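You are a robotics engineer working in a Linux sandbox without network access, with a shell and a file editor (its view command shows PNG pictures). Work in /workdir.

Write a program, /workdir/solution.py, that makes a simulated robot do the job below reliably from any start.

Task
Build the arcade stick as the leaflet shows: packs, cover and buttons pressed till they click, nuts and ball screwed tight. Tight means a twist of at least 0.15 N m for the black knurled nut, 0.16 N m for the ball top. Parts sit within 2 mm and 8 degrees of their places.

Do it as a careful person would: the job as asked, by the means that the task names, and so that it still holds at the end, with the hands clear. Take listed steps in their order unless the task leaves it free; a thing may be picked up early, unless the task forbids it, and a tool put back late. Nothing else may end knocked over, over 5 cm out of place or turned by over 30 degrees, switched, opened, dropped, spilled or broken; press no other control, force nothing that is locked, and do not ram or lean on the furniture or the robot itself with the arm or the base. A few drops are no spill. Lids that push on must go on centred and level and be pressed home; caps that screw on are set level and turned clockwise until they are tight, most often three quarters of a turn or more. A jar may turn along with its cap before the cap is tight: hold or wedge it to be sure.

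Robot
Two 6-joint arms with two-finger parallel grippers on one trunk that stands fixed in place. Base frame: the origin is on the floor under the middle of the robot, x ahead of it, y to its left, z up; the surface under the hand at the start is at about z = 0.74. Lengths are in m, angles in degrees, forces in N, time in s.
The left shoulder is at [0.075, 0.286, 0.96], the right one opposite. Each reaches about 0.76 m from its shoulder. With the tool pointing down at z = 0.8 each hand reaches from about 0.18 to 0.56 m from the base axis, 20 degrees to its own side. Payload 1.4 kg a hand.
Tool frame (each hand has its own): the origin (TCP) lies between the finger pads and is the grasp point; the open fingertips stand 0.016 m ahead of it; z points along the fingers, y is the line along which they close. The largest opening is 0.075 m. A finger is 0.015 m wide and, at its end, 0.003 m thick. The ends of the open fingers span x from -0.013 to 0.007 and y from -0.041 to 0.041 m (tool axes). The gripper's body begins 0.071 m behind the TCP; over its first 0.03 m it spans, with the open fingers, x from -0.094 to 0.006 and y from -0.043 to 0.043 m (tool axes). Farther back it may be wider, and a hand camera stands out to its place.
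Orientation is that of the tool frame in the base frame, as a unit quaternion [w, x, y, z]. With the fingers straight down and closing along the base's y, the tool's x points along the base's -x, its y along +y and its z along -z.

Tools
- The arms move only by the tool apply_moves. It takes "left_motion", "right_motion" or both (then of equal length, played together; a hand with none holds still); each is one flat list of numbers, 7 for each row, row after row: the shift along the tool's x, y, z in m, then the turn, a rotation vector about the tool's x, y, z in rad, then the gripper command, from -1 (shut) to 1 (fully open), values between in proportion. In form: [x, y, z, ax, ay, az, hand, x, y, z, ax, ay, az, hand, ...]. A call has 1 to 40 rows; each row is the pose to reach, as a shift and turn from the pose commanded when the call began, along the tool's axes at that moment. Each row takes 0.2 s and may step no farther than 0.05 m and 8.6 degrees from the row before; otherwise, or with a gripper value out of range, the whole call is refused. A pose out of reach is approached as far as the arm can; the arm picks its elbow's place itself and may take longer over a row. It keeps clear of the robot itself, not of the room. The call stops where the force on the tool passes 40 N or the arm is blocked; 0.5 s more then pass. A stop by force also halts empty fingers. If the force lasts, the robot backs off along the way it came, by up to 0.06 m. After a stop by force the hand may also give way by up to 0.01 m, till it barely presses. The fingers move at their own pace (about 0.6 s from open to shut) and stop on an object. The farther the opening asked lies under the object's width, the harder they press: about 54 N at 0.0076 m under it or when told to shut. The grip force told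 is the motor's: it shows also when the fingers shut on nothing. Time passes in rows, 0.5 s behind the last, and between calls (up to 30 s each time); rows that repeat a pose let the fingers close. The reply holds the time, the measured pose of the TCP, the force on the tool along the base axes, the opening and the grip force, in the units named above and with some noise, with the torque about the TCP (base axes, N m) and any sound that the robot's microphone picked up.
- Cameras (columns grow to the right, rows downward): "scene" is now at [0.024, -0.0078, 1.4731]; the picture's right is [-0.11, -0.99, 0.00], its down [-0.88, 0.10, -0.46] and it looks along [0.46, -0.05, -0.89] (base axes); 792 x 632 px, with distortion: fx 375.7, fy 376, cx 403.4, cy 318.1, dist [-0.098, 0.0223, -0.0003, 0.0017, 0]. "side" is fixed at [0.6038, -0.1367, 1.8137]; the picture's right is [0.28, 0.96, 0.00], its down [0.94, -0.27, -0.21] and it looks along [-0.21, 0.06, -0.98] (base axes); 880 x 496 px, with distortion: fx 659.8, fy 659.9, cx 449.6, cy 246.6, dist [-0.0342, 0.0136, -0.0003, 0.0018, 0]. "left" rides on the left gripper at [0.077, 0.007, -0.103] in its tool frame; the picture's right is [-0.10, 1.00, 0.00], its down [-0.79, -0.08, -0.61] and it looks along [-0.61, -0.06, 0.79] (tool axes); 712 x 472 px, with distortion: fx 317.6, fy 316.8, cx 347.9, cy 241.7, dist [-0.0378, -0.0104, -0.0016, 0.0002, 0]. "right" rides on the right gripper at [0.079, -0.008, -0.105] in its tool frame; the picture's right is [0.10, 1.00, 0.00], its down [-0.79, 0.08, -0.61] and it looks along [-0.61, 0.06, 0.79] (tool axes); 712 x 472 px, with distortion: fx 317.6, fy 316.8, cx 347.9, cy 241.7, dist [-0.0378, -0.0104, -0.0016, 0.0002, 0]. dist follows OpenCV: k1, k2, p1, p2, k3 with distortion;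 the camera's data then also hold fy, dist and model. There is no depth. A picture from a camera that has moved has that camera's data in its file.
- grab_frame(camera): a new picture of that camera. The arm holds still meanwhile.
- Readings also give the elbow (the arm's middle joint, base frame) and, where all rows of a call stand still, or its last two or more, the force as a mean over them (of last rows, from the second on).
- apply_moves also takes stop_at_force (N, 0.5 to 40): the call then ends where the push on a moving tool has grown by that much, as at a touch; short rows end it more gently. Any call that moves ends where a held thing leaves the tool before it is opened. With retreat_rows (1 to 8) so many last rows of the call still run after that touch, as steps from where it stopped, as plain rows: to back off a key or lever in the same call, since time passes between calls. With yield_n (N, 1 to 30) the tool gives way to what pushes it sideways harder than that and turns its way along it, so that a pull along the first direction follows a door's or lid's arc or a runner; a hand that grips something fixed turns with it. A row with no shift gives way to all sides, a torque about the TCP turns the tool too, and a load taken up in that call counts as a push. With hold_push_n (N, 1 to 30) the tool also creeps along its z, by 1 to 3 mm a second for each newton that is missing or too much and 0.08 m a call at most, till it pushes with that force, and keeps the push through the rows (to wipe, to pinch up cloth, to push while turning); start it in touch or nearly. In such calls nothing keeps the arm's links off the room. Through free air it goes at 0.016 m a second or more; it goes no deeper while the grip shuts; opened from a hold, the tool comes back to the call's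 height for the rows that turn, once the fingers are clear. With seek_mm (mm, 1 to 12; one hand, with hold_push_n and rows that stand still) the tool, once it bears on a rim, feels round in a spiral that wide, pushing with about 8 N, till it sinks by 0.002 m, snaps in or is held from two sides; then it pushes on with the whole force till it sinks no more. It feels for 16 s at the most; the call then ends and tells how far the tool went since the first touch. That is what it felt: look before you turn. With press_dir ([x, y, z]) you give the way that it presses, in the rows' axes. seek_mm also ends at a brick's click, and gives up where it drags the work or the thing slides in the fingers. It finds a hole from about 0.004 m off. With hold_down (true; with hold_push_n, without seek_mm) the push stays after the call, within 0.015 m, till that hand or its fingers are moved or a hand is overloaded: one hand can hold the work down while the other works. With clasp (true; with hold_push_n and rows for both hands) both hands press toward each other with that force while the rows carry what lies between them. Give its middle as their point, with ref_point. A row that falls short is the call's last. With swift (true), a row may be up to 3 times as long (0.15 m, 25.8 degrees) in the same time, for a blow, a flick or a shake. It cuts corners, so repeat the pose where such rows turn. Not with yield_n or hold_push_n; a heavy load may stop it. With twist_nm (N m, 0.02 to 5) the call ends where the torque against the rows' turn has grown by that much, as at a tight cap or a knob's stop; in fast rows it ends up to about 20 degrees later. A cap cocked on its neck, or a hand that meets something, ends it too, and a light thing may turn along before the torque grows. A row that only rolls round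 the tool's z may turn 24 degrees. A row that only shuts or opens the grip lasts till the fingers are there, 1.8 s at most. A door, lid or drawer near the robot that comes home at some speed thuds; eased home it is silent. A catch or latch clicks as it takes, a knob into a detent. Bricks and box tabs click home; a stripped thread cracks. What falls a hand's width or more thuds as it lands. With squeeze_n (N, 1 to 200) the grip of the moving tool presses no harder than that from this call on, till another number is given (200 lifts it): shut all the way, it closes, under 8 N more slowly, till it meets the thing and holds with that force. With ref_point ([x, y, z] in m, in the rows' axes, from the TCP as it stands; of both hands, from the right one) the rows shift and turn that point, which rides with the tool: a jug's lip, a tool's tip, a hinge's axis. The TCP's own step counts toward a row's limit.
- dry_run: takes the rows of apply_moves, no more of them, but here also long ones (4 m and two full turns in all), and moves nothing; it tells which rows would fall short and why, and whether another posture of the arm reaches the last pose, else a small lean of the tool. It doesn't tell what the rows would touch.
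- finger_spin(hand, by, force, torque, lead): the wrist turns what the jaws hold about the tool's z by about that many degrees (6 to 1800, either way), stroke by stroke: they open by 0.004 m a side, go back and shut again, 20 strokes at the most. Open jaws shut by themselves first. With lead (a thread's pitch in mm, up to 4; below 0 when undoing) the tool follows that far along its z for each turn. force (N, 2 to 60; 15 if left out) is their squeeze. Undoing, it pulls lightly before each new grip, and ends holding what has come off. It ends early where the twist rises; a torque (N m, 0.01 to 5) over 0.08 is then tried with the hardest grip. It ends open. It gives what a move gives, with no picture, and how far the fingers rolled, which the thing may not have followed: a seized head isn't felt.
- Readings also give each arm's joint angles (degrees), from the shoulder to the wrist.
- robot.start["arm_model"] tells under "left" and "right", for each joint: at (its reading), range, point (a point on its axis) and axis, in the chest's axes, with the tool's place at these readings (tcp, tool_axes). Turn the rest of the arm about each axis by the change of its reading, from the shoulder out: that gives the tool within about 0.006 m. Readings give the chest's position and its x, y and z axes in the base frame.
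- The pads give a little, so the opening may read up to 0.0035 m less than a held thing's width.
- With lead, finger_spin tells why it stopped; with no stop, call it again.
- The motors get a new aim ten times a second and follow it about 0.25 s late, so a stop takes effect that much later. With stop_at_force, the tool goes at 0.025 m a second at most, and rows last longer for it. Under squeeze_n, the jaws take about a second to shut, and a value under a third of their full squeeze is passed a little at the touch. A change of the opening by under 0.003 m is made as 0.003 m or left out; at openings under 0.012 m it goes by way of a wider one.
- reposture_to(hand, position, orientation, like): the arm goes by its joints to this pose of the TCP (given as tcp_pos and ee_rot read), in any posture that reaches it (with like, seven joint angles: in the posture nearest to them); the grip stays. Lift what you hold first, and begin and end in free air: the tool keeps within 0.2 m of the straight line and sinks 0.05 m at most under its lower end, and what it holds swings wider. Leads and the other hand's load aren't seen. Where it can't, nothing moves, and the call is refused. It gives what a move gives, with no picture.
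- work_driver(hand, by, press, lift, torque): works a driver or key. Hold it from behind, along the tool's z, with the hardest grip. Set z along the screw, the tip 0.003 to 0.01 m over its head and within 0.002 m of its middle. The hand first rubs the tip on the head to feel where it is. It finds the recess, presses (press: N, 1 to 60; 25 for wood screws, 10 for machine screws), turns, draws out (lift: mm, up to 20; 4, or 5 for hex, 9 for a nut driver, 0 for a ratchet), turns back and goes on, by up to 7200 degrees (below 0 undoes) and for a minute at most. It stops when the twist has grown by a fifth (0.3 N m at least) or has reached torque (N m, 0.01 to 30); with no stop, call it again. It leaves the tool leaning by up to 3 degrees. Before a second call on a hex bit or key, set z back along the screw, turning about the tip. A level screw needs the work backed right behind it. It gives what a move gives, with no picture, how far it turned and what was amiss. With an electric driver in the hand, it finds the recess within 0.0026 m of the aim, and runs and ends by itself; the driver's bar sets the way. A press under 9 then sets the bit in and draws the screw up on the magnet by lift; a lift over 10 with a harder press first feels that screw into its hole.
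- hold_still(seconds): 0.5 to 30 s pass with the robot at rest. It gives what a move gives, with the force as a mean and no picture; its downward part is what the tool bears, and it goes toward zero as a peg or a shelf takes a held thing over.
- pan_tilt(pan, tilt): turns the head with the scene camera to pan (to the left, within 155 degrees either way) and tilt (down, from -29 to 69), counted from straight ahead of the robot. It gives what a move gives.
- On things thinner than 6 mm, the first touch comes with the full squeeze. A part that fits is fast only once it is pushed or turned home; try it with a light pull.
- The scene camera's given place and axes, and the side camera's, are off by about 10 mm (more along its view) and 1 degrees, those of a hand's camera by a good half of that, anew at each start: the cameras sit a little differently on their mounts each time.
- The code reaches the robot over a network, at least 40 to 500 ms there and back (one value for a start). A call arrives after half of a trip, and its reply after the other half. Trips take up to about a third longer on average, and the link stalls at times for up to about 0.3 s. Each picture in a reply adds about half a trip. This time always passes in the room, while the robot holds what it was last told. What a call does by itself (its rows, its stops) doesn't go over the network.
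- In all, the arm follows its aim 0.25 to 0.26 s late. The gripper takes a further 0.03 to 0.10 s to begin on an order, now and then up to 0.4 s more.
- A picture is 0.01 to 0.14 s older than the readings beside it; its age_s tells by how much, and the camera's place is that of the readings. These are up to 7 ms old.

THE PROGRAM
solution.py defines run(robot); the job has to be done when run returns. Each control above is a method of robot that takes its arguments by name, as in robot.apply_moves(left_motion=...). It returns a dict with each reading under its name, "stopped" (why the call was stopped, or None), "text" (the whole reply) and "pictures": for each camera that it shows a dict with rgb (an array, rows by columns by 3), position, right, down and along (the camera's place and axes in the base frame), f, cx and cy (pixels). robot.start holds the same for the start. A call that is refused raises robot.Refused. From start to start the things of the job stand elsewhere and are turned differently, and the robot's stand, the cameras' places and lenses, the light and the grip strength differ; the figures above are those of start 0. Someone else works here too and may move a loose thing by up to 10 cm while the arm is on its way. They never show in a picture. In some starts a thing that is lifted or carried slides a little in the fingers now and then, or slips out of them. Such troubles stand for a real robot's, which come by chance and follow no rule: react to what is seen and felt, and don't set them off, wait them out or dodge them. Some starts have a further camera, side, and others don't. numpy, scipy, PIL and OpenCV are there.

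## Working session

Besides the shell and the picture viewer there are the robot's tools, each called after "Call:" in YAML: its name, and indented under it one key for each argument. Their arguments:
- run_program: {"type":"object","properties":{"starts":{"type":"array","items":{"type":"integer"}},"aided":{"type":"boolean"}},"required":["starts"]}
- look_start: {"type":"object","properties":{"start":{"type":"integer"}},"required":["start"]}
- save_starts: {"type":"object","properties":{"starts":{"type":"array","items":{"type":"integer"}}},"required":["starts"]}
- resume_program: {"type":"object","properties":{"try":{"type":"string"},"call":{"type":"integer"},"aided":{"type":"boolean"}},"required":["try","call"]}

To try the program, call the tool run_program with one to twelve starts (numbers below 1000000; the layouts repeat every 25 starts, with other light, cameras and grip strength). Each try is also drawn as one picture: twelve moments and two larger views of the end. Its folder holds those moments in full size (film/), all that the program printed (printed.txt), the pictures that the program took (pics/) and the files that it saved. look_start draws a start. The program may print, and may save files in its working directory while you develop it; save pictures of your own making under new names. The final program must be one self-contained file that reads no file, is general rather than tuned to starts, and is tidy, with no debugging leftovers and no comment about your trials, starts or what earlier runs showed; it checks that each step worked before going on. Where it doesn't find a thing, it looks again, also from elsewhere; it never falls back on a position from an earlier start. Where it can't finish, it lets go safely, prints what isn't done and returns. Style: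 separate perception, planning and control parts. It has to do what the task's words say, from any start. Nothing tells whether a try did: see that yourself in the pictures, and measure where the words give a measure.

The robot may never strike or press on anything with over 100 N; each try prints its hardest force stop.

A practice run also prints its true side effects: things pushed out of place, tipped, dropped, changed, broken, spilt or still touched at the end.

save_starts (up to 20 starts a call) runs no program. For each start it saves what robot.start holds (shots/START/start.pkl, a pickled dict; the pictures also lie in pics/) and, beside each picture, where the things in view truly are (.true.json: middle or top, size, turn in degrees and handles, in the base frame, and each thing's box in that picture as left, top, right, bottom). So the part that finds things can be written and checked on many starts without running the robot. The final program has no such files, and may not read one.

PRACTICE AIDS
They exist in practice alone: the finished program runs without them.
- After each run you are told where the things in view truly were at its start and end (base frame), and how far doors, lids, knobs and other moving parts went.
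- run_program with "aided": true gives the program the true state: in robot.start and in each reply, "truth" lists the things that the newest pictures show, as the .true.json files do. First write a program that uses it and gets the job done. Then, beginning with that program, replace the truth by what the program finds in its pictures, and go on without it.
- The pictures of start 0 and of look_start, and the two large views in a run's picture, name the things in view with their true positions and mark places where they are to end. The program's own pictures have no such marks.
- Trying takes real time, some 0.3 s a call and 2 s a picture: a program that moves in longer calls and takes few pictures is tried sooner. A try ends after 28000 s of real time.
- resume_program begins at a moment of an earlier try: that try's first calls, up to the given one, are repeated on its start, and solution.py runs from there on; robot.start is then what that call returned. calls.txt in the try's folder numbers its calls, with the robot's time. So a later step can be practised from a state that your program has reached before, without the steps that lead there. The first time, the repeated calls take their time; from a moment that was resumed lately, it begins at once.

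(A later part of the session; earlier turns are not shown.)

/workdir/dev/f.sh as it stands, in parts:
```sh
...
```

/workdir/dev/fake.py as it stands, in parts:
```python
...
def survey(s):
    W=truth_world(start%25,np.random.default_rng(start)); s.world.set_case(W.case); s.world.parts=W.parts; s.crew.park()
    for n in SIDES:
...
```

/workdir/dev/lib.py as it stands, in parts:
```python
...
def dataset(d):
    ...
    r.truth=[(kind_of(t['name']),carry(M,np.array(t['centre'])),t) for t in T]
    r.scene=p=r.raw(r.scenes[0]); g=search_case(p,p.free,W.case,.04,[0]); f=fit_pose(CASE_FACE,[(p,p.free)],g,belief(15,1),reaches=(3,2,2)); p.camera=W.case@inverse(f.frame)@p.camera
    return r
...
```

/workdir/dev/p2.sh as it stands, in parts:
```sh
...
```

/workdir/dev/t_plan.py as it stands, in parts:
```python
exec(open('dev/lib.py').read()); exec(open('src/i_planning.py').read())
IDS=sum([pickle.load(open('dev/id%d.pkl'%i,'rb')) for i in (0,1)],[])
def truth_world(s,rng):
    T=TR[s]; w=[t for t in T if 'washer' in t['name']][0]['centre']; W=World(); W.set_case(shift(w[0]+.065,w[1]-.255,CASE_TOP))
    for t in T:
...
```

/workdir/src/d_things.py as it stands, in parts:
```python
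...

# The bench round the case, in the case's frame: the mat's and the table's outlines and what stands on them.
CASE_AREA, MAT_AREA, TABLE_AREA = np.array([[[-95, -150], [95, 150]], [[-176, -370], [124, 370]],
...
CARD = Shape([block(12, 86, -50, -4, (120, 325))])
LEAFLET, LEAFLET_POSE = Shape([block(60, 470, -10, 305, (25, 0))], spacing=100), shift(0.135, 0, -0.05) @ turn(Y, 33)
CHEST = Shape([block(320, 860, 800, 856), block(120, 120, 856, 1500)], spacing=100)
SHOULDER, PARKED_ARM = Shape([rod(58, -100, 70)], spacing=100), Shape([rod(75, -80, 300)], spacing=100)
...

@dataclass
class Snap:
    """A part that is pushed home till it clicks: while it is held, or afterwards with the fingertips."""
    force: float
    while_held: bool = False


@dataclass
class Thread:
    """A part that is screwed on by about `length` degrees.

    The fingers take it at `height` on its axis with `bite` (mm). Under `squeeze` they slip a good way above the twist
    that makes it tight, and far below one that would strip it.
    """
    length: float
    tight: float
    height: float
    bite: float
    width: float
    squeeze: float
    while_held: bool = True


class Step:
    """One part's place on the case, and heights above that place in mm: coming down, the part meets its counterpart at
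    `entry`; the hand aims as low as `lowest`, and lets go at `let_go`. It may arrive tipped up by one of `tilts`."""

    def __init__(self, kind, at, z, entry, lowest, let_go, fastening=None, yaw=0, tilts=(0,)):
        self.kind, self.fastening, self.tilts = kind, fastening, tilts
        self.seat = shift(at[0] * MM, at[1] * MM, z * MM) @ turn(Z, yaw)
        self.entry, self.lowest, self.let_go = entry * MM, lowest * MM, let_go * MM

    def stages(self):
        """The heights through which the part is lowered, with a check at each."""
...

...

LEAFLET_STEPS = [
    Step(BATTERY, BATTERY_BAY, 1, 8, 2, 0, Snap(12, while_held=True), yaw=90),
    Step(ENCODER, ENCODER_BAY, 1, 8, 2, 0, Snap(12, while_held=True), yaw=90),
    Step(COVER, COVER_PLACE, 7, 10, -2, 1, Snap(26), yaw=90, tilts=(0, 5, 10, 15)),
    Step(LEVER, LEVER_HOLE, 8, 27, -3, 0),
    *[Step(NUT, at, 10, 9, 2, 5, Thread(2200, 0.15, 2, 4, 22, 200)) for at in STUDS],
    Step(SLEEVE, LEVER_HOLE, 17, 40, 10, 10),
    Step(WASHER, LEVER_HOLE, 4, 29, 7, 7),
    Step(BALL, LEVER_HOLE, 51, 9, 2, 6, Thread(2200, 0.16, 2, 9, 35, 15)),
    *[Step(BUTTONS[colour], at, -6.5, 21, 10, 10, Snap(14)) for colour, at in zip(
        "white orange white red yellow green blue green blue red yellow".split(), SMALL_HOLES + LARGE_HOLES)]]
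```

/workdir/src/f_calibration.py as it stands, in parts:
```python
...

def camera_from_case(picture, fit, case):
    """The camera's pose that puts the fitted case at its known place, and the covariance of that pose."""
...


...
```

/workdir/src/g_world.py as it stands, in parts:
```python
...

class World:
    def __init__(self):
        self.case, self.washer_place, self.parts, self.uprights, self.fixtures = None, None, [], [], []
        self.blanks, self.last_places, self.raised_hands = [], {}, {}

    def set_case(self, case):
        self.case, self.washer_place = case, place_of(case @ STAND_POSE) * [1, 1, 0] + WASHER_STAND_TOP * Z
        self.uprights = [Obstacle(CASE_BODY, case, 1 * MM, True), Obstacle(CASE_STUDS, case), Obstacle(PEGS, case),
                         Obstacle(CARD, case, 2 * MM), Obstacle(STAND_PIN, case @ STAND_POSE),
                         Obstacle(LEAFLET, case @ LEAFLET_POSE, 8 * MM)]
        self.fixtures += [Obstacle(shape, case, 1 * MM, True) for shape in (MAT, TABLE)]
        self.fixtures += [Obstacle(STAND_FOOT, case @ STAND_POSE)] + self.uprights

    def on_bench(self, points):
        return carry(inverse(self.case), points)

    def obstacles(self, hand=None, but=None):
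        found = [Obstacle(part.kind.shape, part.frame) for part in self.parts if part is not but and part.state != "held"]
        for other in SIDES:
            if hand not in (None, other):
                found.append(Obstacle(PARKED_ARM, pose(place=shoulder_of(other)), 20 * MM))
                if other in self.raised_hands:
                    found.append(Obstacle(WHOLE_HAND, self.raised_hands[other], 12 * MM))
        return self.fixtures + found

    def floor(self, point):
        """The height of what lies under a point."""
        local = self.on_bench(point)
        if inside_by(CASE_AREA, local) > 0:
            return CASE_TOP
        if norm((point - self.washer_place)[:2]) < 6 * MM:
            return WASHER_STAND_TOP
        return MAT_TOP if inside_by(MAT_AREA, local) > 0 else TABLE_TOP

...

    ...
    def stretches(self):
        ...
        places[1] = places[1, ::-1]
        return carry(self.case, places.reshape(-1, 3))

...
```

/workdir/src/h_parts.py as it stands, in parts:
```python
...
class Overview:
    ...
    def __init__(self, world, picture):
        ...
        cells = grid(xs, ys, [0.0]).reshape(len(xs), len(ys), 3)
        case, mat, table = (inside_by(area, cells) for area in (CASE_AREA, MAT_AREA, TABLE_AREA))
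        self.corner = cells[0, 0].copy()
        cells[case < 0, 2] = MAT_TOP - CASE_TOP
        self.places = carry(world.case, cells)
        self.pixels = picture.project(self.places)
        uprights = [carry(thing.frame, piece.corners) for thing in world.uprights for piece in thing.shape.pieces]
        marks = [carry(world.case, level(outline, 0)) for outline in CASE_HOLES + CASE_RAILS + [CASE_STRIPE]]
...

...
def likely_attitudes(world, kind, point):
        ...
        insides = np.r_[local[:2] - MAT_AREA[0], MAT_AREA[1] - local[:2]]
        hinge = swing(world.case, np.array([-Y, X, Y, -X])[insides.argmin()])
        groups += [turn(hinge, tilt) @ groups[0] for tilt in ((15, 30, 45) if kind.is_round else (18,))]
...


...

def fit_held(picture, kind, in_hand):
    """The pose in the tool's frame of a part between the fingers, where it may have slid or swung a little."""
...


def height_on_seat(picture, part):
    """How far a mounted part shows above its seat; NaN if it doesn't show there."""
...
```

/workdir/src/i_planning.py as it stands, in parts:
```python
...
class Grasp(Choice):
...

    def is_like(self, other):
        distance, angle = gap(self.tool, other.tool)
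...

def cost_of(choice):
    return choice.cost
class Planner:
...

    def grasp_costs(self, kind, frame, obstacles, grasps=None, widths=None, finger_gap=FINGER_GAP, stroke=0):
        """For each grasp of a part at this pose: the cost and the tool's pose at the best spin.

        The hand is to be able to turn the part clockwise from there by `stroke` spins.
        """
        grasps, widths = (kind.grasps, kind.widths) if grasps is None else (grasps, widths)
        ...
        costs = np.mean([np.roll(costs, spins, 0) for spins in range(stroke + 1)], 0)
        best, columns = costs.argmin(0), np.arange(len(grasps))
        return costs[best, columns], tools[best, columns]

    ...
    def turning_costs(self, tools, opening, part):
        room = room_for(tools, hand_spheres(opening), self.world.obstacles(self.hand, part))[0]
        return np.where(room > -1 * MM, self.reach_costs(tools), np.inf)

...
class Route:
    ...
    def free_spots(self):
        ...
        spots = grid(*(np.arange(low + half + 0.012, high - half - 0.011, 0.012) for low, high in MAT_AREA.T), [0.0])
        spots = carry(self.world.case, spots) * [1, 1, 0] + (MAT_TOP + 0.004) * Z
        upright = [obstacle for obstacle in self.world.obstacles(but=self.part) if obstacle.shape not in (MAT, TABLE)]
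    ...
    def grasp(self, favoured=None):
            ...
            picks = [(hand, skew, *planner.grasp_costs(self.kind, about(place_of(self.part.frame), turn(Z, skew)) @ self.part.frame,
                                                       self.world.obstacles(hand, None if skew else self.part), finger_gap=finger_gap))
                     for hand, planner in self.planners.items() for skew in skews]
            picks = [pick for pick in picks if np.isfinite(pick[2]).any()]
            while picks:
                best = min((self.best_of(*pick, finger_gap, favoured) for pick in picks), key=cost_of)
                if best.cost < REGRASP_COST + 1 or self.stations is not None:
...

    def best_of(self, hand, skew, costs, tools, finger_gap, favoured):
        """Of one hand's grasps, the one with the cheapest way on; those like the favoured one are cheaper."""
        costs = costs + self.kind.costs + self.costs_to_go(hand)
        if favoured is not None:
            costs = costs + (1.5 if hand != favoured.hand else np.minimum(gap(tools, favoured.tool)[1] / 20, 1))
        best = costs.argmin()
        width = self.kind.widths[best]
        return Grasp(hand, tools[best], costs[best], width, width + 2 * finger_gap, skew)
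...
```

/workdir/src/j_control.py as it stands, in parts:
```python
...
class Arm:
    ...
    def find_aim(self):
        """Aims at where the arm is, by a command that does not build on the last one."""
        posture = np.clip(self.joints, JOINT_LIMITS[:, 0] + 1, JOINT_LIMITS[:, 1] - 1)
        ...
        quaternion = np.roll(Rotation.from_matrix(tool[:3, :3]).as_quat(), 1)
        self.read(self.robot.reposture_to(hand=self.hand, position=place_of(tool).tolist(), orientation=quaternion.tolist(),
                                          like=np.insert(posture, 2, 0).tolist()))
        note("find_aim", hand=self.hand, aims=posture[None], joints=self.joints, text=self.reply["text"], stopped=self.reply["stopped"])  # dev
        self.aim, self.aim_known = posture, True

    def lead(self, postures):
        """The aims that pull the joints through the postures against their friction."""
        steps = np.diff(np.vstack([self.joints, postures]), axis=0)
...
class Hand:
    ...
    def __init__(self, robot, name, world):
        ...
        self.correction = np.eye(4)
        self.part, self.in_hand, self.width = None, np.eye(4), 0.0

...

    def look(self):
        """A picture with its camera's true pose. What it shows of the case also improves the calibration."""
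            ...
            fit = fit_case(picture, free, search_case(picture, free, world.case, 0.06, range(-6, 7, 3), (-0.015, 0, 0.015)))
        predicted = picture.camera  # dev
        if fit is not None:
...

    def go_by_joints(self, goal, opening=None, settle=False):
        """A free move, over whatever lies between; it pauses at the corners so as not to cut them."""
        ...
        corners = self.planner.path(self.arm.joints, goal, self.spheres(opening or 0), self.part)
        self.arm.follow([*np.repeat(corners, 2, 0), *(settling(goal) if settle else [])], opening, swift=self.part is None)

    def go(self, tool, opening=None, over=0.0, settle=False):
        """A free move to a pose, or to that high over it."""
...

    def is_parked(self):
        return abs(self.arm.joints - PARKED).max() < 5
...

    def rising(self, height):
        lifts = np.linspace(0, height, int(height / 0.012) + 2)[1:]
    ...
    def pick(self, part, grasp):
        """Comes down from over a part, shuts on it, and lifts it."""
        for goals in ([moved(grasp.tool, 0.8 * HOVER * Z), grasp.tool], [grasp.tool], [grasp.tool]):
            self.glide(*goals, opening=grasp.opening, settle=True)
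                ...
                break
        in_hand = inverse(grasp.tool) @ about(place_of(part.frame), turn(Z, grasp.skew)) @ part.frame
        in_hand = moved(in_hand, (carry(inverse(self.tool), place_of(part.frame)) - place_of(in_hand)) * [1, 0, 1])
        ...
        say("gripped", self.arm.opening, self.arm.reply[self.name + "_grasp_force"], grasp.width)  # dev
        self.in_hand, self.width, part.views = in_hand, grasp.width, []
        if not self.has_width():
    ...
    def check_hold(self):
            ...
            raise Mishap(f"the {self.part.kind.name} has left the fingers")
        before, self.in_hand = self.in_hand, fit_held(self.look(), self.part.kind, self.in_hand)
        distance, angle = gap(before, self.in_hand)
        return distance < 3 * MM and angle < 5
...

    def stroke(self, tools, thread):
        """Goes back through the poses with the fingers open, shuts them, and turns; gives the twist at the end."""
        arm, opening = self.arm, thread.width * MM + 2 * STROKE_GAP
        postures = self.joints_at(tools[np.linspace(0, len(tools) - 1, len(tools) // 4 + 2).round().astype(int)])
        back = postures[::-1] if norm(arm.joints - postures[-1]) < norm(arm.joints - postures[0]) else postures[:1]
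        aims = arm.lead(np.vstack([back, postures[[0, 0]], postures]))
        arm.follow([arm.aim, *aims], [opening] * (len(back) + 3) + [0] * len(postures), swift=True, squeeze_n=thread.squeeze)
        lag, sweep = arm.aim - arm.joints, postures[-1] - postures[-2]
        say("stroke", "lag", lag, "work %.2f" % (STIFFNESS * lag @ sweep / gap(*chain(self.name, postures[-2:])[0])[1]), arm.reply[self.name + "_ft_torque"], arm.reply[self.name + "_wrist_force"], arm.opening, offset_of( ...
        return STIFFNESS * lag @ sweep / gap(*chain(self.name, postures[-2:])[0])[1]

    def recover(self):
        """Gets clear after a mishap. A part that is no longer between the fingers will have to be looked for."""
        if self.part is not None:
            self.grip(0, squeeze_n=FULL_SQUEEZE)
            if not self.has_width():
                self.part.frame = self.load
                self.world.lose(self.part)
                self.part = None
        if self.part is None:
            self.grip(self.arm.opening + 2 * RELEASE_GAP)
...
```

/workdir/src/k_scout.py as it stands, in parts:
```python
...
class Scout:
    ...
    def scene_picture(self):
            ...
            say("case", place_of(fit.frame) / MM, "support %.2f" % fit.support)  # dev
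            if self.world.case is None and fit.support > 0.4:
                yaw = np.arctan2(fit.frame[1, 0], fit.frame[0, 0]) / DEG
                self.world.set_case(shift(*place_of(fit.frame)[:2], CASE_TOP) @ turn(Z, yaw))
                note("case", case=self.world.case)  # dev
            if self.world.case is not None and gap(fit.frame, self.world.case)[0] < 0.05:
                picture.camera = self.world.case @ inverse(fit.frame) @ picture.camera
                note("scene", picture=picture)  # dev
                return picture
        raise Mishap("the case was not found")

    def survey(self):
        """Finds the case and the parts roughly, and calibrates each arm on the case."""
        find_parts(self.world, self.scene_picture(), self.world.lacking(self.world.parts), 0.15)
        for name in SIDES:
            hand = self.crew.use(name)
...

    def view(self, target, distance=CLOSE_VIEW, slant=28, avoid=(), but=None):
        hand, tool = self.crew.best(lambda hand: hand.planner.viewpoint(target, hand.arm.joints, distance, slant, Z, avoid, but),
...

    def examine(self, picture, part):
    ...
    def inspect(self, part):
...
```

```bash
cd /workdir; cp -r src /tmp/src_014; python3 - <<'E'
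import re
def sub(f,a,b,n=1):
    s=open('src/'+f).read(); assert s.count(a)>=1,(f,a); assert n==0 or s.count(a)==n,(f,a,s.count(a)); open('src/'+f,'w').write(s.replace(a,b))
open('dev/ed.py','w').write('''def sub(f,a,b,n=1):
    s=open('/workdir/src/'+f).read(); assert s.count(a)>=1,(f,a); assert n==0 or s.count(a)==n,(f,a,s.count(a)); open('/workdir/src/'+f,'w').write(s.replace(a,b))
def swap(f,start,end,b):
    s=open('/workdir/src/'+f).read(); assert s.count(start)==1,(f,start,s.count(start)); i=s.index(start); j=s.index(end,i+1) if end else len(s); open('/workdir/src/'+f,'w').write(s[:i]+b+s[j:])
''')
exec(open('dev/ed.py').read())
# ---- things
sub('d_things.py','Shape([block(60, 470, -10, 305, (25, 0))], spacing=100), shift(0.135, 0, -0.05) @ turn(Y, 33)\n',
 'Shape([block(60, 424, -10, 305, (25, 0))], spacing=100), shift(0.135, 0, -0.05) @ turn(Y, 33)\n'
 'LEAFLET_SIDES = Shape([], [edge_samples(level(rectangle(0, 212)[1:3], 5), level(rectangle(0, 212)[1:3], 90), 6 * MM,\n'
 '                                        outward=[Y, -Y], tint=BRIGHT, sort=MARK)])\n')
sub('d_things.py',"# The bench round the case, in the case's frame: the mat's and the table's outlines and what stands on them.",
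 "# The bench, in the frame that the case has at first: the mat's and the table's outlines and what stands on them.")
# ---- world
swap('g_world.py','class World:','    def obstacles(','''class World:
    """The bench is placed by where the case is first found. The case itself may get pushed about on it."""

    def __init__(self):
        self.bench, self.case, self.washer_place, self.grounds, self.props, self.parts = None, None, None, [], [], []
        self.blanks, self.last_places, self.raised_hands = [], {}, {}

    def set_bench(self, case, leaflet):
        self.bench, self.case, stand = case, case, case @ STAND_POSE
        self.washer_place = place_of(stand) * [1, 1, 0] + WASHER_STAND_TOP * Z
        self.grounds = [Obstacle(MAT, case, 1 * MM, True), Obstacle(TABLE, case, 1 * MM, True), Obstacle(STAND_FOOT, stand)]
        self.props = [Obstacle(PEGS, case), Obstacle(CARD, case, 2 * MM), Obstacle(STAND_PIN, stand),
                      Obstacle(LEAFLET, leaflet, 5 * MM)]

    def move_case(self, case):
        say("CASE MOVED", offset_of(case, self.case) / PU, offset_of(case, self.bench) / PU)  # dev
        for part in self.parts:
            if part.state == "mounted":
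                part.frame = case @ inverse(self.case) @ part.frame
        self.case = case

    def uprights(self):
        """What stands up from the bench, the case first."""
        return [Obstacle(CASE_BODY, self.case, 1 * MM, True), Obstacle(CASE_STUDS, self.case)] + self.props if self.props else []

    def on_bench(self, points):
        return carry(inverse(self.bench), points)

    def inside_case(self, points):
        return inside_by(CASE_AREA, carry(inverse(self.case), points))

''')
sub('g_world.py','return self.fixtures + found','return self.grounds + self.uprights() + found')
sub('g_world.py','''        local = self.on_bench(point)
        if inside_by(CASE_AREA, local) > 0:''','''        if self.inside_case(point) > 0:''')
sub('g_world.py','return MAT_TOP if inside_by(MAT_AREA, local) > 0 else TABLE_TOP','return MAT_TOP if inside_by(MAT_AREA, self.on_bench(point)) > 0 else TABLE_TOP')
sub('g_world.py','return carry(self.case, places.reshape(-1, 3))','return carry(self.bench, places.reshape(-1, 3))')
# ---- overview
sub('h_parts.py','''        case, mat, table = (inside_by(area, cells) for area in (CASE_AREA, MAT_AREA, TABLE_AREA))
''','''        case, mat, table = world.inside_case(carry(world.bench, cells)), inside_by(MAT_AREA, cells), inside_by(TABLE_AREA, cells)
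''')
sub('h_parts.py','self.places = carry(world.case, cells)','self.places = carry(world.bench, cells)')
sub('h_parts.py','for thing in world.uprights for','for thing in world.uprights() for')
sub('h_parts.py','hinge = swing(world.case,','hinge = swing(world.bench,')
sub('i_planning.py','spots = carry(self.world.case, spots) * [1, 1, 0]','spots = carry(self.world.bench, spots) * [1, 1, 0]')
# ---- calibration helpers
sub('f_calibration.py','''def camera_from_case(''','''def standing(case):
    """The pose of the case when it stands level on the mat."""
    return shift(*place_of(case)[:2], CASE_TOP) @ turn(Z, np.arctan2(case[1, 0], case[0, 0]) / DEG)


def pushed_case(fit, case):
    """The pose to which the case has been pushed according to a fit, or None if it may well be where it was."""
    offset = np.linalg.solve(fit.information + belief((10, 10, 1), (0.25, 0.25, 3)), fit.information @ offset_of(fit.frame, case))
    is_pushed = norm(offset[:2]) > 2.5 * MM or abs(offset[5]) > 0.8 * DEG
    return standing(nudged(case, offset)) if is_pushed else None


def find_leaflet(picture, case):
    """The leaflet stands behind the case, a little to either side."""
    def contrast(frame):
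        edges, _, pixels, across = picture.edge_lines(LEAFLET_SIDES, frame)
        sides = sample(picture.light, pixels - across), sample(picture.light, pixels + across)
        return np.clip(contrast_of(*sides, edges["tint"]), 0, 1).mean()
    return max(case @ LEAFLET_POSE @ shift(y=np.arange(-30, 31) * MM), key=contrast)


def camera_from_case(''')
E
sed -i 's/W.set_case(\[l for l in r.L if l\[.tag.\]==.case.\]\[0\]\[.case.\])/C=[l for l in r.L if l["tag"]=="case"][0]["case"]; W.set_bench(C,C@LEAFLET_POSE)/; s/p.camera=W.case@inverse(f.frame)@p.camera$/p.camera=W.case@inverse(f.frame)@p.camera; r.leaflet=find_leaflet(p,C); W.set_bench(C,r.leaflet)/' dev/lib.py
sed -i 's/W.set_case(shift(w\[0\]+.065,w\[1\]-.255,CASE_TOP))/C=shift(w[0]+.065,w[1]-.255,CASE_TOP); W.set_bench(C,C@LEAFLET_POSE@shift(y=.012*(s in(8,19,23))))/' dev/t_plan.py
sed -i 's/s.world.set_case(W.case)/s.world.set_bench(W.case,W.case@LEAFLET_POSE)/' dev/fake.py
cat > dev/t_push.py <<'E'
exec(open('/workdir/dev/lib.py').read())
for d in sorted(glob.glob('/workdir/runs/'+sys.argv[3]+'*'))[int(sys.argv[1])::int(sys.argv[2])]:
    r=dataset(d); C=r.W.case; O=[]; fails=0
    for l in r.looks[12:]:
        if l['call']>MOVED.get(d[-3:],1e9)-15 or l['call']>800: break
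        if not l['seen']: continue
        p=r.pic(l['call']); p.camera=l['predicted']; fit=fit_case(p,p.free,C)
        if fit is None: continue
        off=np.linalg.solve(fit.information+belief((10,10,1),(.25,.25,3)),fit.information@offset_of(fit.frame,C))/PU
        O.append((norm(off[:2]),abs(off[5]),fit.count,fit.support,l['call']))
    O=np.array(O); bad=(O[:,0]>2.5)|(O[:,1]>.8)
    print(d[-3:],'leaflet %.0f'%((inverse(C)@r.leaflet)[1,3]/MM),len(O),np.quantile(O[:,0],[.5,.9,1]),np.quantile(O[:,1],[.5,.9,1]),O[bad].round(1).tolist()[:6])
E
time bash dev/p2.sh dev/t_push.py 014
```

```text
350 leaflet 0 14 [1.25 2.09 2.8 ] [0.12 0.21 0.34] [[2.8, 0.2, 80.0, 0.9, 251.0]]
351 leaflet 1 57 [0.67 1.68 2.43] [0.19 0.39 0.46] []
352 leaflet 1 116 [0.69 1.76 4.11] [0.06 0.17 0.52] [[2.5, 0.2, 201.0, 0.7, 78.0], [2.7, 0.2, 137.0, 0.7, 380.0], [4.1, 0.0, 205.0, 0.9, 800.0]]
353 leaflet -0 64 [1.06 2.21 6.95] [0.07 0.18 0.45] [[3.0, 0.1, 159.0, 0.8, 134.0], [6.9, 0.2, 143.0, 0.6, 195.0], [3.7, 0.0, 321.0, 0.8, 241.0], [3.0, 0.2, 182.0, 0.6, 788.0]]
354 leaflet 0 46 [0.93 2.37 3.75] [0.07 0.24 0.39] [[3.8, 0.1, 413.0, 0.9, 34.0], [2.8, 0.1, 258.0, 0.9, 54.0]]
355 leaflet 0 11 [0.73 1.58 1.65] [0.1  0.15 0.24] []
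356 leaflet -0 11 [0.7  1.38 1.84] [0.05 0.16 0.18] []
357 leaflet 0 77 [0.95 2.03 5.24] [0.09 0.25 1.23] [[2.6, 0.3, 510.0, 0.6, 342.0], [5.2, 1.2, 177.0, 0.6, 437.0], [3.1, 0.0, 103.0, 0.9, 733.0]]
358 leaflet 13 86 [0.9  1.5  3.68] [0.05 0.15 0.26] [[3.0, 0.3, 309.0, 0.7, 206.0], [3.7, 0.1, 219.0, 0.6, 718.0], [2.6, 0.2, 131.0, 0.8, 800.0]]
359 leaflet 0 106 [0.74 1.5  2.59] [0.08 0.19 0.39] [[2.6, 0.1, 358.0, 0.6, 264.0]]
360 leaflet 1 52 [0.72 1.74 4.07] [0.07 0.23 0.65] [[4.1, 0.5, 131.0, 0.6, 688.0]]
361 leaflet 1 94 [1.24 2.52 4.53] [0.11 0.32 0.42] [[2.9, 0.2, 148.0, 0.9, 34.0], [2.6, 0.3, 228.0, 0.6, 277.0], [2.8, 0.2, 233.0, 0.6, 281.0], [2.6, 0.3, 229.0, 0.6, 299.0], [2.5, 0.2, 152.0, 0.8, 321.0], [2.8, 0.3, 443.0, 0.7, 330.0]]
real	0m14.345s
user	0m22.909s
sys	0m0.687s
```

```bash
cd /workdir; python3 - <<'E'
exec(open('dev/ed.py').read())
sub('f_calibration.py','is_pushed = norm(offset[:2]) > 2.5 * MM or abs(offset[5]) > 0.8 * DEG','is_pushed = norm(offset[:2]) > 3 * MM or abs(offset[5]) > 0.7 * DEG')
swap('h_parts.py','def fit_held(','def height_on_seat(','''def fit_held(picture, kind, in_hand, surety):
    """The pose in the tool's frame of a part between the fingers, and the best evidence that there has been for it.

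    A part that has shown more plainly before is taken to have moved only where that fits much better.
    """
    tool, views = picture.tool, [(picture, picture.free)]
    slack = belief((2, 0.4, 2), (1, 0.01 if kind is BALL else 3, 1), tool)
    stayed = fit_pose(kind.shape, views, tool @ in_hand, belief(0.2, 0.2), reaches=(3, 2))
    eased, slipped = (fit_pose(kind.shape, views, tool @ shift(z=slide) @ in_hand, slack, reaches=(6, 4, 3, 2, 2))
                      for slide in (0, 5 * MM))
    handicap = 0.15 if eased.evidence < surety - 0.1 else -0.03
    _, fit = max([(stayed.evidence, stayed), (eased.evidence - handicap, eased), (slipped.evidence - 0.15, slipped)],
                 key=lambda item: item[0])
    say("held", kind.name, "evidence %.2f %.2f %.2f" % (stayed.evidence, eased.evidence, slipped.evidence), "support %.2f" % fit.support, fit.count, offset_of(inverse(tool) @ fit.frame, in_hand) / PU)  # dev
    note("held", number=picture.number, kind=kind.name, frame=fit.frame, before=tool @ in_hand, evidence=fit.evidence)  # dev
    return inverse(tool) @ fit.frame, max(surety, fit.evidence) if fit is stayed else fit.evidence


''')
E
cat > dev/t_held2.py <<'E'
exec(open('/workdir/dev/lib.py').read())
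rows=[]
for d in sorted(glob.glob('/workdir/runs/'+sys.argv[3]+'*'))[int(sys.argv[1])::int(sys.argv[2])]:
    r=Run(d); n=0; M=to_mine(r)
    for l in r.L:
        if l['call']>MOVED.get(d[-3:],1e9): break
        if l['tag']=='say' and l['text'].startswith('gripped'): n=0
        if l['tag']=='held':
            n+=1; k=KINDS[l['kind']]
            if n>3 or k is BALL: continue
            p=r.pic(l['number'])
            if n==1: ih,su=inverse(p.tool)@l['before'],0
            before=ih; ih,su=fit_held(p,k,ih,su)
            T=[t for t in r.truths.get(l['number'],[]) if kind_of(t['name']) is k and norm(np.array(t['centre'])-place_of(l['frame']))<.04]
            if not T: continue
            t=T[0]; f=lambda a:min(a,180-a) if k is SLEEVE else a
            e=[(abs(f(angle_between(axis_of(F),Z))-f(t['tilt'])),norm(place_of(F)-carry(M,np.array(t['centre'])))/MM) for F in (p.tool@before,l['frame'],p.tool@ih)]
            rows.append((d[-3:],l['number'],k.name.split()[-1],n,*np.ravel(e),su))
pickle.dump(rows,open('/tmp/held%s.pkl'%sys.argv[1],'wb'))
E
time bash dev/p2.sh dev/t_held2.py 014; python3 - <<'E'
import pickle,numpy as np
np.set_printoptions(precision=1,suppress=True,linewidth=200)
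R=sum([pickle.load(open('/tmp/held%d.pkl'%i,'rb')) for i in (0,1)],[])
for k in sorted(set(r[2] for r in R)):
    A=np.array([r[4:10] for r in R if r[2]==k]); print(k,len(A),'tilt/pos before,old,new: median',np.median(A,0),'q90',np.quantile(A,.9,axis=0))
    print('    ',[(r[0],r[1],r[3],*[round(float(x)) for x in r[4:10]]) for r in R if r[2]==k and (r[8]>5 or r[9]>4.5)][:12])
E
```

```text
button 379 tilt/pos before,old,new: median [0.6 1.7 0.7 1.9 0.6 1.8] q90 [3.  3.1 4.4 3.2 3.2 3. ]
     [('352', 1181, 1, 13, 4, 2, 3, 13, 4), ('351', 439, 1, 6, 2, 6, 2, 6, 2), ('351', 441, 2, 6, 2, 3, 3, 6, 2), ('357', 649, 1, 89, 3, 70, 4, 89, 3), ('357', 959, 1, 6, 3, 5, 3, 5, 3), ('357', 1471, 2, 1, 5, 1, 5, 1, 5), ('357', 1476, 3, 3, 4, 3, 5, 3, 5), ('361', 621, 1, 6, 2, 4, 3, 6, 3), ('361', 813, 1, 88, 4, 66, 3, 87, 4), ('361', 829, 1, 6, 4, 1, 2, 5, 2)]
cover 21 tilt/pos before,old,new: median [0.3 1.3 0.3 1.2 0.3 1.2] q90 [0.8 2.1 1.1 2.6 0.8 2.7]
     [('360', 88, 1, 1, 6, 1, 5, 1, 7), ('360', 90, 2, 0, 6, 1, 3, 0, 7)]
encoder 28 tilt/pos before,old,new: median [0.4 0.9 0.5 0.9 0.5 0.9] q90 [1.7 1.5 1.7 1.5 1.7 1.5]
     []
nut 62 tilt/pos before,old,new: median [1.2 1.1 4.2 2.2 1.2 1.1] q90 [3.2 2.  7.8 4.1 3.3 2.2]
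     [('354', 215, 1, 8, 1, 1, 1, 7, 1), ('359', 182, 1, 6, 2, 14, 6, 6, 3)]
pack 28 tilt/pos before,old,new: median [0.4 0.8 0.4 0.9 0.4 0.9] q90 [1.1 1.9 1.1 1.8 1.1 1.8]
     []
sleeve 43 tilt/pos before,old,new: median [0.5 1.3 0.8 1.5 0.5 1.4] q90 [1.1 2.6 9.  4.8 1.3 2.7]
     [('360', 330, 2, 0, 1, 0, 2, 1, 5)]
unit 26 tilt/pos before,old,new: median [0.4 0.8 0.6 0.8 0.5 0.8] q90 [0.9 1.8 1.  1.4 0.9 1.4]
     []
washer 19 tilt/pos before,old,new: median [2.5 1.8 1.6 1.5 1.6 1.5] q90 [5.3 2.5 5.2 2.4 5.2 2.4]
     [('359', 242, 1, 7, 2, 7, 1, 7, 1), ('359', 244, 2, 6, 2, 6, 1, 6, 1)]
real	0m14.843s
user	0m21.355s
sys	0m0.545s
```

```bash
cd /workdir; python3 - <<'E'
import pickle,numpy as np
np.set_printoptions(precision=2,suppress=True,linewidth=200)
R=sum([pickle.load(open('/tmp/held%d.pkl'%i,'rb')) for i in (0,1)],[])
for k in sorted(set(r[2] for r in R)):
    for n in (1,2):
        A=np.array([r[10] for r in R if r[2]==k and r[8]<5 and r[9]<4.5 and r[3]==n]); print(k,n,len(A),np.quantile(A,[0,.02,.1,.5]),[(r[0],r[1],round(r[8]),round(r[9]),round(float(r[10]),2)) for r in R if r[2]==k and r[3]==n and (r[8]>7 or r[9]>5.5)])
E
bash dev/f.sh 357 635 655; bash dev/f.sh 361 800 816;  bash dev/f.sh 360 78 100
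```

```text
button 1 247 [0.13 0.24 0.5  0.9 ] [('352', 1181, 13, 4, 0.3), ('357', 649, 89, 3, 0.0), ('361', 813, 87, 4, 0.1)]
button 2 76 [0.17 0.22 0.69 1.1 ] []
cover 1 9 [0.79 0.79 0.81 0.83] [('360', 88, 1, 7, 0.67)]
cover 2 9 [0.81 0.81 0.82 0.89] [('360', 90, 0, 7, 0.68)]
encoder 1 15 [0.47 0.48 0.52 0.93] []
encoder 2 12 [0.47 0.49 0.53 0.86] []
nut 1 25 [0.61 0.62 0.73 0.91] [('354', 215, 7, 1, 0.97)]
nut 2 23 [0.73 0.74 0.82 0.98] []
pack 1 16 [0.64 0.64 0.66 0.82] []
pack 2 12 [0.62 0.63 0.69 0.83] []
sleeve 1 18 [0.28 0.38 0.57 0.77] []
sleeve 2 16 [0.29 0.32 0.4  0.85] []
unit 1 13 [0.94 0.95 1.01 1.09] []
unit 2 12 [0.87 0.9  1.   1.1 ] []
washer 1 8 [0.65 0.67 0.78 0.87] []
washer 2 8 [0.63 0.66 0.79 0.92] []
635 1436s id white button views 3 score 0.98 tilt 0 slant 48 [ 0.03 -0.07 0.08] [410.17 3.98 762.74]
635 1436s take white button right cost 3.0 lean 30 width 0.027 skew 0
637 1440s id white button views 3 score 0.72 tilt 0 slant 50 [0.53 0.07 0.03] [410.7 4.05 762.77]
637 1440s MISHAP no hand can take the white button
639 1443s ===== 9 white button cpu 81
641 1446s id white button views 1 score 2.15 tilt 0 slant 25 [ 0.03 -0. 0.03] [ 517.15 -248.27 762.48]
641 1446s take white button right cost 2.0 lean 30 width 0.027 skew 0
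643 1450s id white button views 2 score 1.03 tilt 0 slant 47 [-0.05 0.07 -0.13] [ 517.11 -248.19 762.35]
644 1454s at grasp [ 6.35 -1.72 11.36 -0.64 -0.81 0.41]
645 1457s at grasp [ 3.69 -3.77 9.87 -1.01 -0.08 0.74]
646 1460s at grasp [ 4.85 -2.26 -0.62 -0.21 -0.28 0.11]
647 1461s gripped 0.0279 53.2 0.027
649 1462s held white button evidence 0.07 (0.00) support 0.15 106 [ -0.84 -0.01 5.94 -0.05 -19.23 0.02]
649 1462s set down [ 443.32 -258.22 783.85] cost 8.1 lean 11 tilt 0
655 1469s id white button views 1 score 1.74 tilt 84 slant 26 [ 0.85 -3.07 1.02] [ 448.08 -261.78 758.96]
805 1711s id white button views 1 score 1.79 tilt 0 slant 24 [ 0.93 -1.73 0.42] [315. 6.09 762.51]
805 1711s take white button right cost -0.1 lean 7 width 0.027 skew 0
807 1714s id white button views 2 score 1.92 tilt 0 slant 22 [-0.12 0.12 -0.13] [314.88 6.22 762.38]
808 1718s at grasp [ 3.07 -3.02 -3.84 -0.17 0. -0.27]
809 1721s at grasp [ 2.59 -3.72 -5.75 -0.49 -0.12 -0.07]
810 1724s at grasp [ 4.14 -3.03 -4.03 -0.25 -0.23 -0.14]
811 1725s gripped 0.0282 50.9 0.027
813 1727s held white button evidence 0.14 (0.10) support 0.18 100 [-0.2 -0.13 1.26 0. 21.33 -0.01]
813 1727s set down [ 467.69 -179.1 775.5 ] cost 6.3 lean 21 tilt 0
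78 128s done encoder fast True
78 128s ===== 2 bay cover cpu 16
80 131s id bay cover views 1 score 0.91 tilt 6 slant 23 [-1.9 2.99 -0.51] [228.4 244.55 754.49]
82 136s id bay cover views 2 score 1.35 tilt 1 slant 33 [3.57 3.36 0.33] [231.98 247.91 754.82]
82 136s take bay cover left cost 1.6 lean 15 width 0.042 skew 0
84 137s id bay cover views 3 score 0.74 tilt 1 slant 7 [-0.01 0.02 -0.01] [231.97 247.94 754.81]
85 142s at grasp [ 0.46 0.06 0.03 -0.13 -0.25 -0.19]
86 143s gripped 0.0408 54.0 0.042
88 145s held bay cover evidence 0.68 (0.67) support 0.80 43 [2.18 0.35 4.34 0.35 1.03 0.07]
88 145s hover cost 0.7 lean 14
90 148s held bay cover evidence 0.79 (0.79) support 0.84 41 [ 1.75 -0.29 -2.15 0.04 0.6 -0.23]
91 153s lowered to 6.0 [-1.28 -2.11 6.4 -0.02 -0.17 -0.48] [-0.4, 0.2, 0.3]
92 158s lowered to -2.0 [-0.01 -1.06 -0.22 -0.28 -0.06 -0.32] [-0.9, 0.2, 2.3]
94 161s press left lean 0
97 168s push 26 [-3.43 2.7 -5.89 0.8 0.75 -0.04] [-0.4, -0.9, 23.2]
98 169s push 31 [ -4.96 3.89 -10.77 1.09 1.37 -0. ] [-0.2, -0.5, 27.7]
100 172s press left lean 0
```

```bash
cd /workdir; python3 - <<'E'
exec(open('dev/ed.py').read())
# ---- steps
swap('d_things.py','@dataclass\nclass Snap:','    def stages(self):','''@dataclass
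class Snap:
    """A part that is pushed home till it clicks: while it is held, or afterwards with the fingertips."""
    force: float
    while_held: bool = False


@dataclass
class Thread:
    """A part that is screwed on by about `length` degrees, till it withstands `twist` (N m), a good way above tight.

    The fingers take it at `height` on its axis with `bite` (mm). Under `squeeze` they slip before the thread strips.
    """
    length: float
    twist: float
    height: float
    bite: float
    width: float
    squeeze: float


class Step:
    """One part's place on the case, and heights above that place in mm: coming down, the part meets its counterpart at
    `entry` and is safely in below `caught`; the hand aims as low as `lowest`, and lets go at `let_go`. The part may
    arrive tipped up by one of `tilts`."""

    def __init__(self, kind, at, z, entry, caught, lowest, let_go, fastening=None, yaw=0, tilts=(0,)):
        self.kind, self.fastening, self.tilts = kind, fastening, tilts
        self.seat = shift(at[0] * MM, at[1] * MM, z * MM) @ turn(Z, yaw)
        self.entry, self.caught, self.lowest, self.let_go = entry * MM, caught * MM, lowest * MM, let_go * MM

''')
swap('d_things.py','LEAFLET_STEPS = [',None,'''LEAFLET_STEPS = [
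    Step(BATTERY, BATTERY_BAY, 1, 8, 12, 2, 0, Snap(12, while_held=True), yaw=90),
    Step(ENCODER, ENCODER_BAY, 1, 8, 12, 2, 0, Snap(12, while_held=True), yaw=90),
    Step(COVER, COVER_PLACE, 7, 10, 4.5, -2, 1, Snap(26), yaw=90, tilts=(0, 5, 10, 15)),
    Step(LEVER, LEVER_HOLE, 8, 27, 3.5, -3, 0),
    *[Step(NUT, at, 10, 9, 13, 2, 5, Thread(2200, 0.22, 2, 4, 22, 200)) for at in STUDS],
    Step(SLEEVE, LEVER_HOLE, 17, 40, 23, 10, 10),
    Step(WASHER, LEVER_HOLE, 4, 29, 20, 7, 7),
    Step(BALL, LEVER_HOLE, 51, 9, 13, 2, 6, Thread(2200, 0.22, 2, 9, 35, 25)),
    *[Step(BUTTONS[colour], at, -6.5, 21, 14, 10, 10, Snap(14)) for colour, at in zip(
        "white orange white red yellow green blue green blue red yellow".split(), SMALL_HOLES + LARGE_HOLES)]]


''')
# ---- control
sub('j_control.py','''        self.read(self.robot.reposture_to(hand=self.hand, position=place_of(tool).tolist(), orientation=quaternion.tolist(),
                                          like=np.insert(posture, 2, 0).tolist()))
''','''        try:
            self.read(self.robot.reposture_to(hand=self.hand, position=place_of(tool).tolist(),
                                              orientation=quaternion.tolist(), like=np.insert(posture, 2, 0).tolist()))
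        except self.robot.Refused as refusal:
            say("REFUSED", refusal)  # dev
            return
''')
sub('j_control.py','"""Aims at where the arm is, by a command that does not build on the last one."""',
 '"""Aims at where the arm is. Rows build on the last aim, so that small errors add up; this command does not."""')
sub('j_control.py','self.part, self.in_hand, self.width = None, np.eye(4), 0.0','self.part, self.in_hand, self.surety, self.width = None, np.eye(4), 0.0, 0.0')
swap('j_control.py','    def look(self):','        predicted = picture.camera','''    def look(self, case_in_doubt=False):
        """A picture with its camera's true pose. What it shows of the case also improves the calibration, unless the
        case turns out to have been pushed."""
        arm, calibration, world = self.arm, self.calibration, self.world
        picture = Picture(self.robot.grab_frame(camera=self.name)["pictures"][self.name])
        self.correction = np.eye(4)
        picture.camera = self.tool @ calibration.mount()
        picture.free = picture.without(self.hulls(), 3)
        if self.part is not None:
            self.part.frame = self.load
        free = picture.without(world.hulls(unchecked=False), 4)
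        fit = fit_case(picture, free, world.case) if len(calibration.sightings) > 2 else None
        if fit is None and len(calibration.sightings) < 6:
            fit = fit_case(picture, free, search_case(picture, free, world.case, 0.06, range(-6, 7, 3), (-0.015, 0, 0.015)))
        elif case_in_doubt:
            fit = fit_case(picture, picture.free, search_case(picture, picture.free, world.case, 0.06, range(-20, 21, 2)))
            pushed = fit and pushed_case(fit, world.case)
            if pushed is not None:
                world.move_case(pushed)
''')
swap('j_control.py','    def go(self, tool,','    def is_parked(','''    def go(self, tool, opening=None):
        self.go_by_joints(self.calibration.joints(tool), opening)

    def approach(self, tool, height, opening=None):
        """A free move to that high over a pose, ready for fine work."""
        self.go_by_joints(self.planner.raised(self.calibration.joints(tool), height), opening)
        self.arm.find_aim()

''')
sub('j_control.py','def go_by_joints(self, goal, opening=None, settle=False):','def go_by_joints(self, goal, opening=None):')
sub('j_control.py','self.arm.follow([*np.repeat(corners, 2, 0), *(settling(goal) if settle else [])], opening,','self.arm.follow(np.repeat(corners, 2, 0), opening,')
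sub('j_control.py','''    def rising(self, height):''','''    def come_down(self, tool, height, opening):
        """Comes down to a pose from that high over it, and makes sure that the fingers have got there."""
        for goals in ([moved(tool, height * Z), tool], [tool], [tool]):
            self.glide(*goals, opening=opening, settle=True)
            miss = offset_of(self.tool, tool)[:3]
            say("at grasp", offset_of(self.tool, tool) / PU)  # dev
            if abs(miss[2]) < 1.5 * MM and norm(miss[:2]) < 2.5 * MM or norm(miss) > 8 * MM:
                break
            self.arm.find_aim()
        if norm(miss) > 4 * MM:
            raise Mishap(f"something is in the way of the {self.name} hand")

    def rising(self, height):''')
swap('j_control.py','        for goals in ([moved(grasp.tool, 0.8 * HOVER','        in_hand = inverse(grasp.tool)','''        self.come_down(grasp.tool, 0.8 * HOVER, grasp.opening)
''')
sub('j_control.py','self.in_hand, self.width, part.views = in_hand, grasp.width, []','self.in_hand, self.surety, self.width, part.views = in_hand, 0.0, grasp.width, []')
sub('j_control.py','''        before, self.in_hand = self.in_hand, fit_held(self.look(), self.part.kind, self.in_hand)
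''','''        before = self.in_hand
        self.in_hand, self.surety = fit_held(self.look(), self.part.kind, before, self.surety)
''')
swap('j_control.py','    def stroke(self, tools, thread):','    def recover(self):','''    def stroke(self, tools, thread):
        """Goes back through the poses with the fingers open, shuts them, and turns.

        Gives the angle that the fingers turned, and whether the part withstood the twist.
        """
        arm, self.width = self.arm, thread.width * MM
        arm.find_aim()
        postures = self.joints_at(tools[np.linspace(0, len(tools) - 1, len(tools) // 4 + 2).round().astype(int)])
        back = postures[norm(postures - arm.joints).argmin()::-1]
        going, turning = np.split(arm.lead(np.vstack([back, postures[[0, 0]], postures])), [len(back) + 3])
        arm.follow([arm.aim, *going], [self.width + 2 * STROKE_GAP] * len(going) + [0], swift=True, squeeze_n=thread.squeeze)
        if not self.has_width():
            raise Mishap("the fingers missed what they were to turn")
        start = offset_of(self.tool, tools[0])[:3] / MM  # dev
        through = arm.play(turning, swift=True, twist_nm=thread.twist)
        angle = STROKE_STEP * gap(tools, self.tool)[1].argmin()
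        say("stroke", angle, through, "lag", arm.aim - arm.joints, arm.reply[self.name + "_ft_torque"], arm.reply[self.name + "_wrist_force"], arm.opening, start, offset_of(self.tool, tools[-1])[:3] / MM)  # dev
        return angle, not through

''')
# ---- scout
sub('k_scout.py','''            if self.world.case is None and fit.support > 0.4:
                yaw = np.arctan2(fit.frame[1, 0], fit.frame[0, 0]) / DEG
                self.world.set_case(shift(*place_of(fit.frame)[:2], CASE_TOP) @ turn(Z, yaw))
                note("case", case=self.world.case)  # dev
            if self.world.case is not None and gap(fit.frame, self.world.case)[0] < 0.05:
                picture.camera = self.world.case @ inverse(fit.frame) @ picture.camera
                note("scene", picture=picture)  # dev
                return picture
''','''            if self.world.case is None and fit.support > 0.4:
                case = standing(fit.frame)
                picture.camera = case @ inverse(fit.frame) @ picture.camera
                self.world.set_bench(case, find_leaflet(picture, case))
                note("case", case=self.world.case)  # dev
                note("scene", picture=picture)  # dev
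                return picture
            if self.world.case is not None and gap(fit.frame, self.world.case)[0] < 0.05:
                picture.camera = self.world.case @ inverse(fit.frame) @ picture.camera
                note("scene", picture=picture)  # dev
                return picture
''')
sub('k_scout.py','''        find_parts(self.world, self.scene_picture(), self.world.lacking(self.world.parts), 0.15)
        for name in SIDES:''','''        self.find_parts_afresh()
        for name in SIDES:''')
sub('k_scout.py','''    def survey(self):''','''    def find_parts_afresh(self):
        picture = self.scene_picture()
        self.world.forget_loose_parts()
        find_parts(self.world, picture, self.world.lacking(self.world.parts), 0.15)

    def survey(self):''')
swap('k_scout.py','    def view(self, target,','    def examine(','''    def face(self, target, distance=CLOSE_VIEW, slant=28, avoid=(), but=None):
        """Brings the camera of the handier hand to bear on a point."""
        hand, tool = self.crew.best(lambda hand: hand.planner.viewpoint(target, hand.arm.joints, distance, slant, Z, avoid, but),
                                    "look there")
        hand.go(tool, FULL_OPENING)
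        return hand

    def check_case(self):
        self.face(place_of(self.world.case), WIDE_VIEW, 15).look(case_in_doubt=True)

''')
sub('k_scout.py','picture = self.view(place_of(part.frame), avoid=eyes, but=part)','picture = self.face(place_of(part.frame), avoid=eyes, but=part).look()')
sub('k_scout.py','yield self.view(np.r_[place[:2], self.world.floor(place)], WIDE_VIEW, 10), 0.3','yield self.face(np.r_[place[:2], self.world.floor(place)], WIDE_VIEW, 10).look(), 0.3')
E
grep -n "over=" src/*.py | cut -c1-160
```

```text
src/i_planning.py:91:    def pose_costs(self, tools, opening, obstacles, hover=HOVER):
src/l_job.py:30:            hand.go(grasp.tool, grasp.opening, over=HOVER)
src/l_job.py:47:        hand.go(choice.tool, over=0.025)
src/l_job.py:83:            hand.go(choice.tool, over=step.entry - step.let_go + 0.016)
src/l_job.py:123:        hand.go(tool, 0, over=step.let_go + 9 * MM, settle=True)
src/l_job.py:133:        hand.go(tools[0], opening, over=0.045)
```

```bash
cd /workdir; python3 - <<'E'
exec(open('dev/ed.py').read())
swap('k_scout.py','            if self.world.case is None and fit.support > 0.4:','            if self.world.case is not None and gap','''            if self.world.case is None and fit.support > 0.4:
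                self.world.set_bench(standing(fit.frame))
                note("case", case=self.world.case)  # dev
''')
sub('k_scout.py','''                picture.camera = self.world.case @ inverse(fit.frame) @ picture.camera
''','''                picture.camera = self.world.case @ inverse(fit.frame) @ picture.camera
                self.world.leaflet = find_leaflet(picture, self.world.bench)
''')
sub('f_calibration.py','def find_leaflet(picture, case):','def find_leaflet(picture, bench):')
sub('f_calibration.py','return max(case @ LEAFLET_POSE','return max(bench @ LEAFLET_POSE')
swap('g_world.py','        self.bench, self.case, self.washer_place, self.grounds','    def move_case(','''        self.bench, self.case, self.leaflet, self.washer_place = None, None, None, None
        self.grounds, self.props, self.parts, self.blanks, self.last_places, self.raised_hands = [], [], [], [], {}, {}

    def set_bench(self, case):
        self.bench, self.case, self.leaflet, stand = case, case, case @ LEAFLET_POSE, case @ STAND_POSE
        self.washer_place = place_of(stand) * [1, 1, 0] + WASHER_STAND_TOP * Z
        self.grounds = [Obstacle(MAT, case, 1 * MM, True), Obstacle(TABLE, case, 1 * MM, True), Obstacle(STAND_FOOT, stand)]
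        self.props = [Obstacle(PEGS, case), Obstacle(CARD, case, 2 * MM), Obstacle(STAND_PIN, stand)]

''')
swap('g_world.py','        return [Obstacle(CASE_BODY','    def on_bench(','''        if self.case is None:
            return []
        return [Obstacle(CASE_BODY, self.case, 1 * MM, True), Obstacle(CASE_STUDS, self.case),
                Obstacle(LEAFLET, self.leaflet, 5 * MM), *self.props]

''')
# ---- planning: favoured grasps
sub('i_planning.py','finger_gap=FINGER_GAP, stroke=0):','finger_gap=FINGER_GAP, stroke=0, favoured=None):')
sub('i_planning.py','''        The hand is to be able to turn the part clockwise from there by `stroke` spins.
''','''        The hand is to be able to turn the part clockwise from there by `stroke` spins. Poses like that of the
        `favoured` grasp are cheaper.
''')
sub('i_planning.py','''        best, columns = costs.argmin(0), np.arange(len(grasps))
''','''        if favoured is not None:
            costs += np.where(favoured.is_like(self.hand, tools), gap(tools, favoured.tool)[1] / 30, 2.5)
        best, columns = costs.argmin(0), np.arange(len(grasps))
''')
swap('i_planning.py','    def is_like(self, other):','def cost_of(','''    def is_like(self, hand, tools):
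        distance, angle = gap(self.tool, tools)
        return (self.hand == hand) & (distance < 0.012) & (angle < 17)


''')
sub('i_planning.py','self.world.obstacles(hand, None if skew else self.part), finger_gap=finger_gap))','self.world.obstacles(hand, None if skew else self.part),\n                                                       finger_gap=finger_gap, favoured=favoured))')
sub('i_planning.py','self.best_of(*pick, finger_gap, favoured)','self.best_of(*pick, finger_gap)')
swap('i_planning.py','    def best_of(','        best = costs.argmin()\n        width','''    def best_of(self, hand, skew, costs, tools, finger_gap):
        """Of one hand's grasps, the one with the cheapest way on."""
        costs = costs + self.kind.costs + self.costs_to_go(hand)
''')
sub('i_planning.py','return np.where(room > -1 * MM, self.reach_costs(tools), np.inf)','return np.where((room > -1 * MM) & (elbow_room > 2.5 * MM), self.reach_costs(tools), np.inf)')
sub('i_planning.py','room = room_for(tools, hand_spheres(opening), self.world.obstacles(self.hand, part))[0]\n        return np.where((room','room, elbow_room = room_for(tools, hand_spheres(opening), self.world.obstacles(self.hand, part))\n        return np.where((room')
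E
sed -i 's/W.set_bench(C,C@LEAFLET_POSE)/W.set_bench(C)/; s/W.set_bench(C,r.leaflet)/W.leaflet=r.leaflet/' dev/lib.py
sed -i 's/W.set_bench(C,C@LEAFLET_POSE@shift(y=.012\*(s in(8,19,23))))/W.set_bench(C); W.leaflet=W.leaflet@shift(y=.012*(s in(8,19,23)))/' dev/t_plan.py
sed -i 's/s.world.set_bench(W.case,W.case@LEAFLET_POSE)/s.world.set_bench(W.case)/' dev/fake.py
cat > /tmp/s.py <<'E'
exec(open('/workdir/dev/lib.py').read())
ims=[];lab=[]
for d in sorted(glob.glob('/workdir/runs/014*')):
    r=Run(d)
    for l in [l for l in r.L if l['tag']=='seated' and 'sleeve' in l['kind']][:2]:
        p=r.pic(l['number']); ims.append(overlay(p,[],place_of(l['before']),50,2.4)); T=[t['centre'][2] for t in r.truths[l['number']] if 'sleeve' in t['name']]
        lab.append('%s:%d e%.2f %s'%(d[-3:],l['number'],l['evidence'],T))
montage(ims,6,labels=lab)
E
python3 /tmp/s.py
```

```text
(no output)
```

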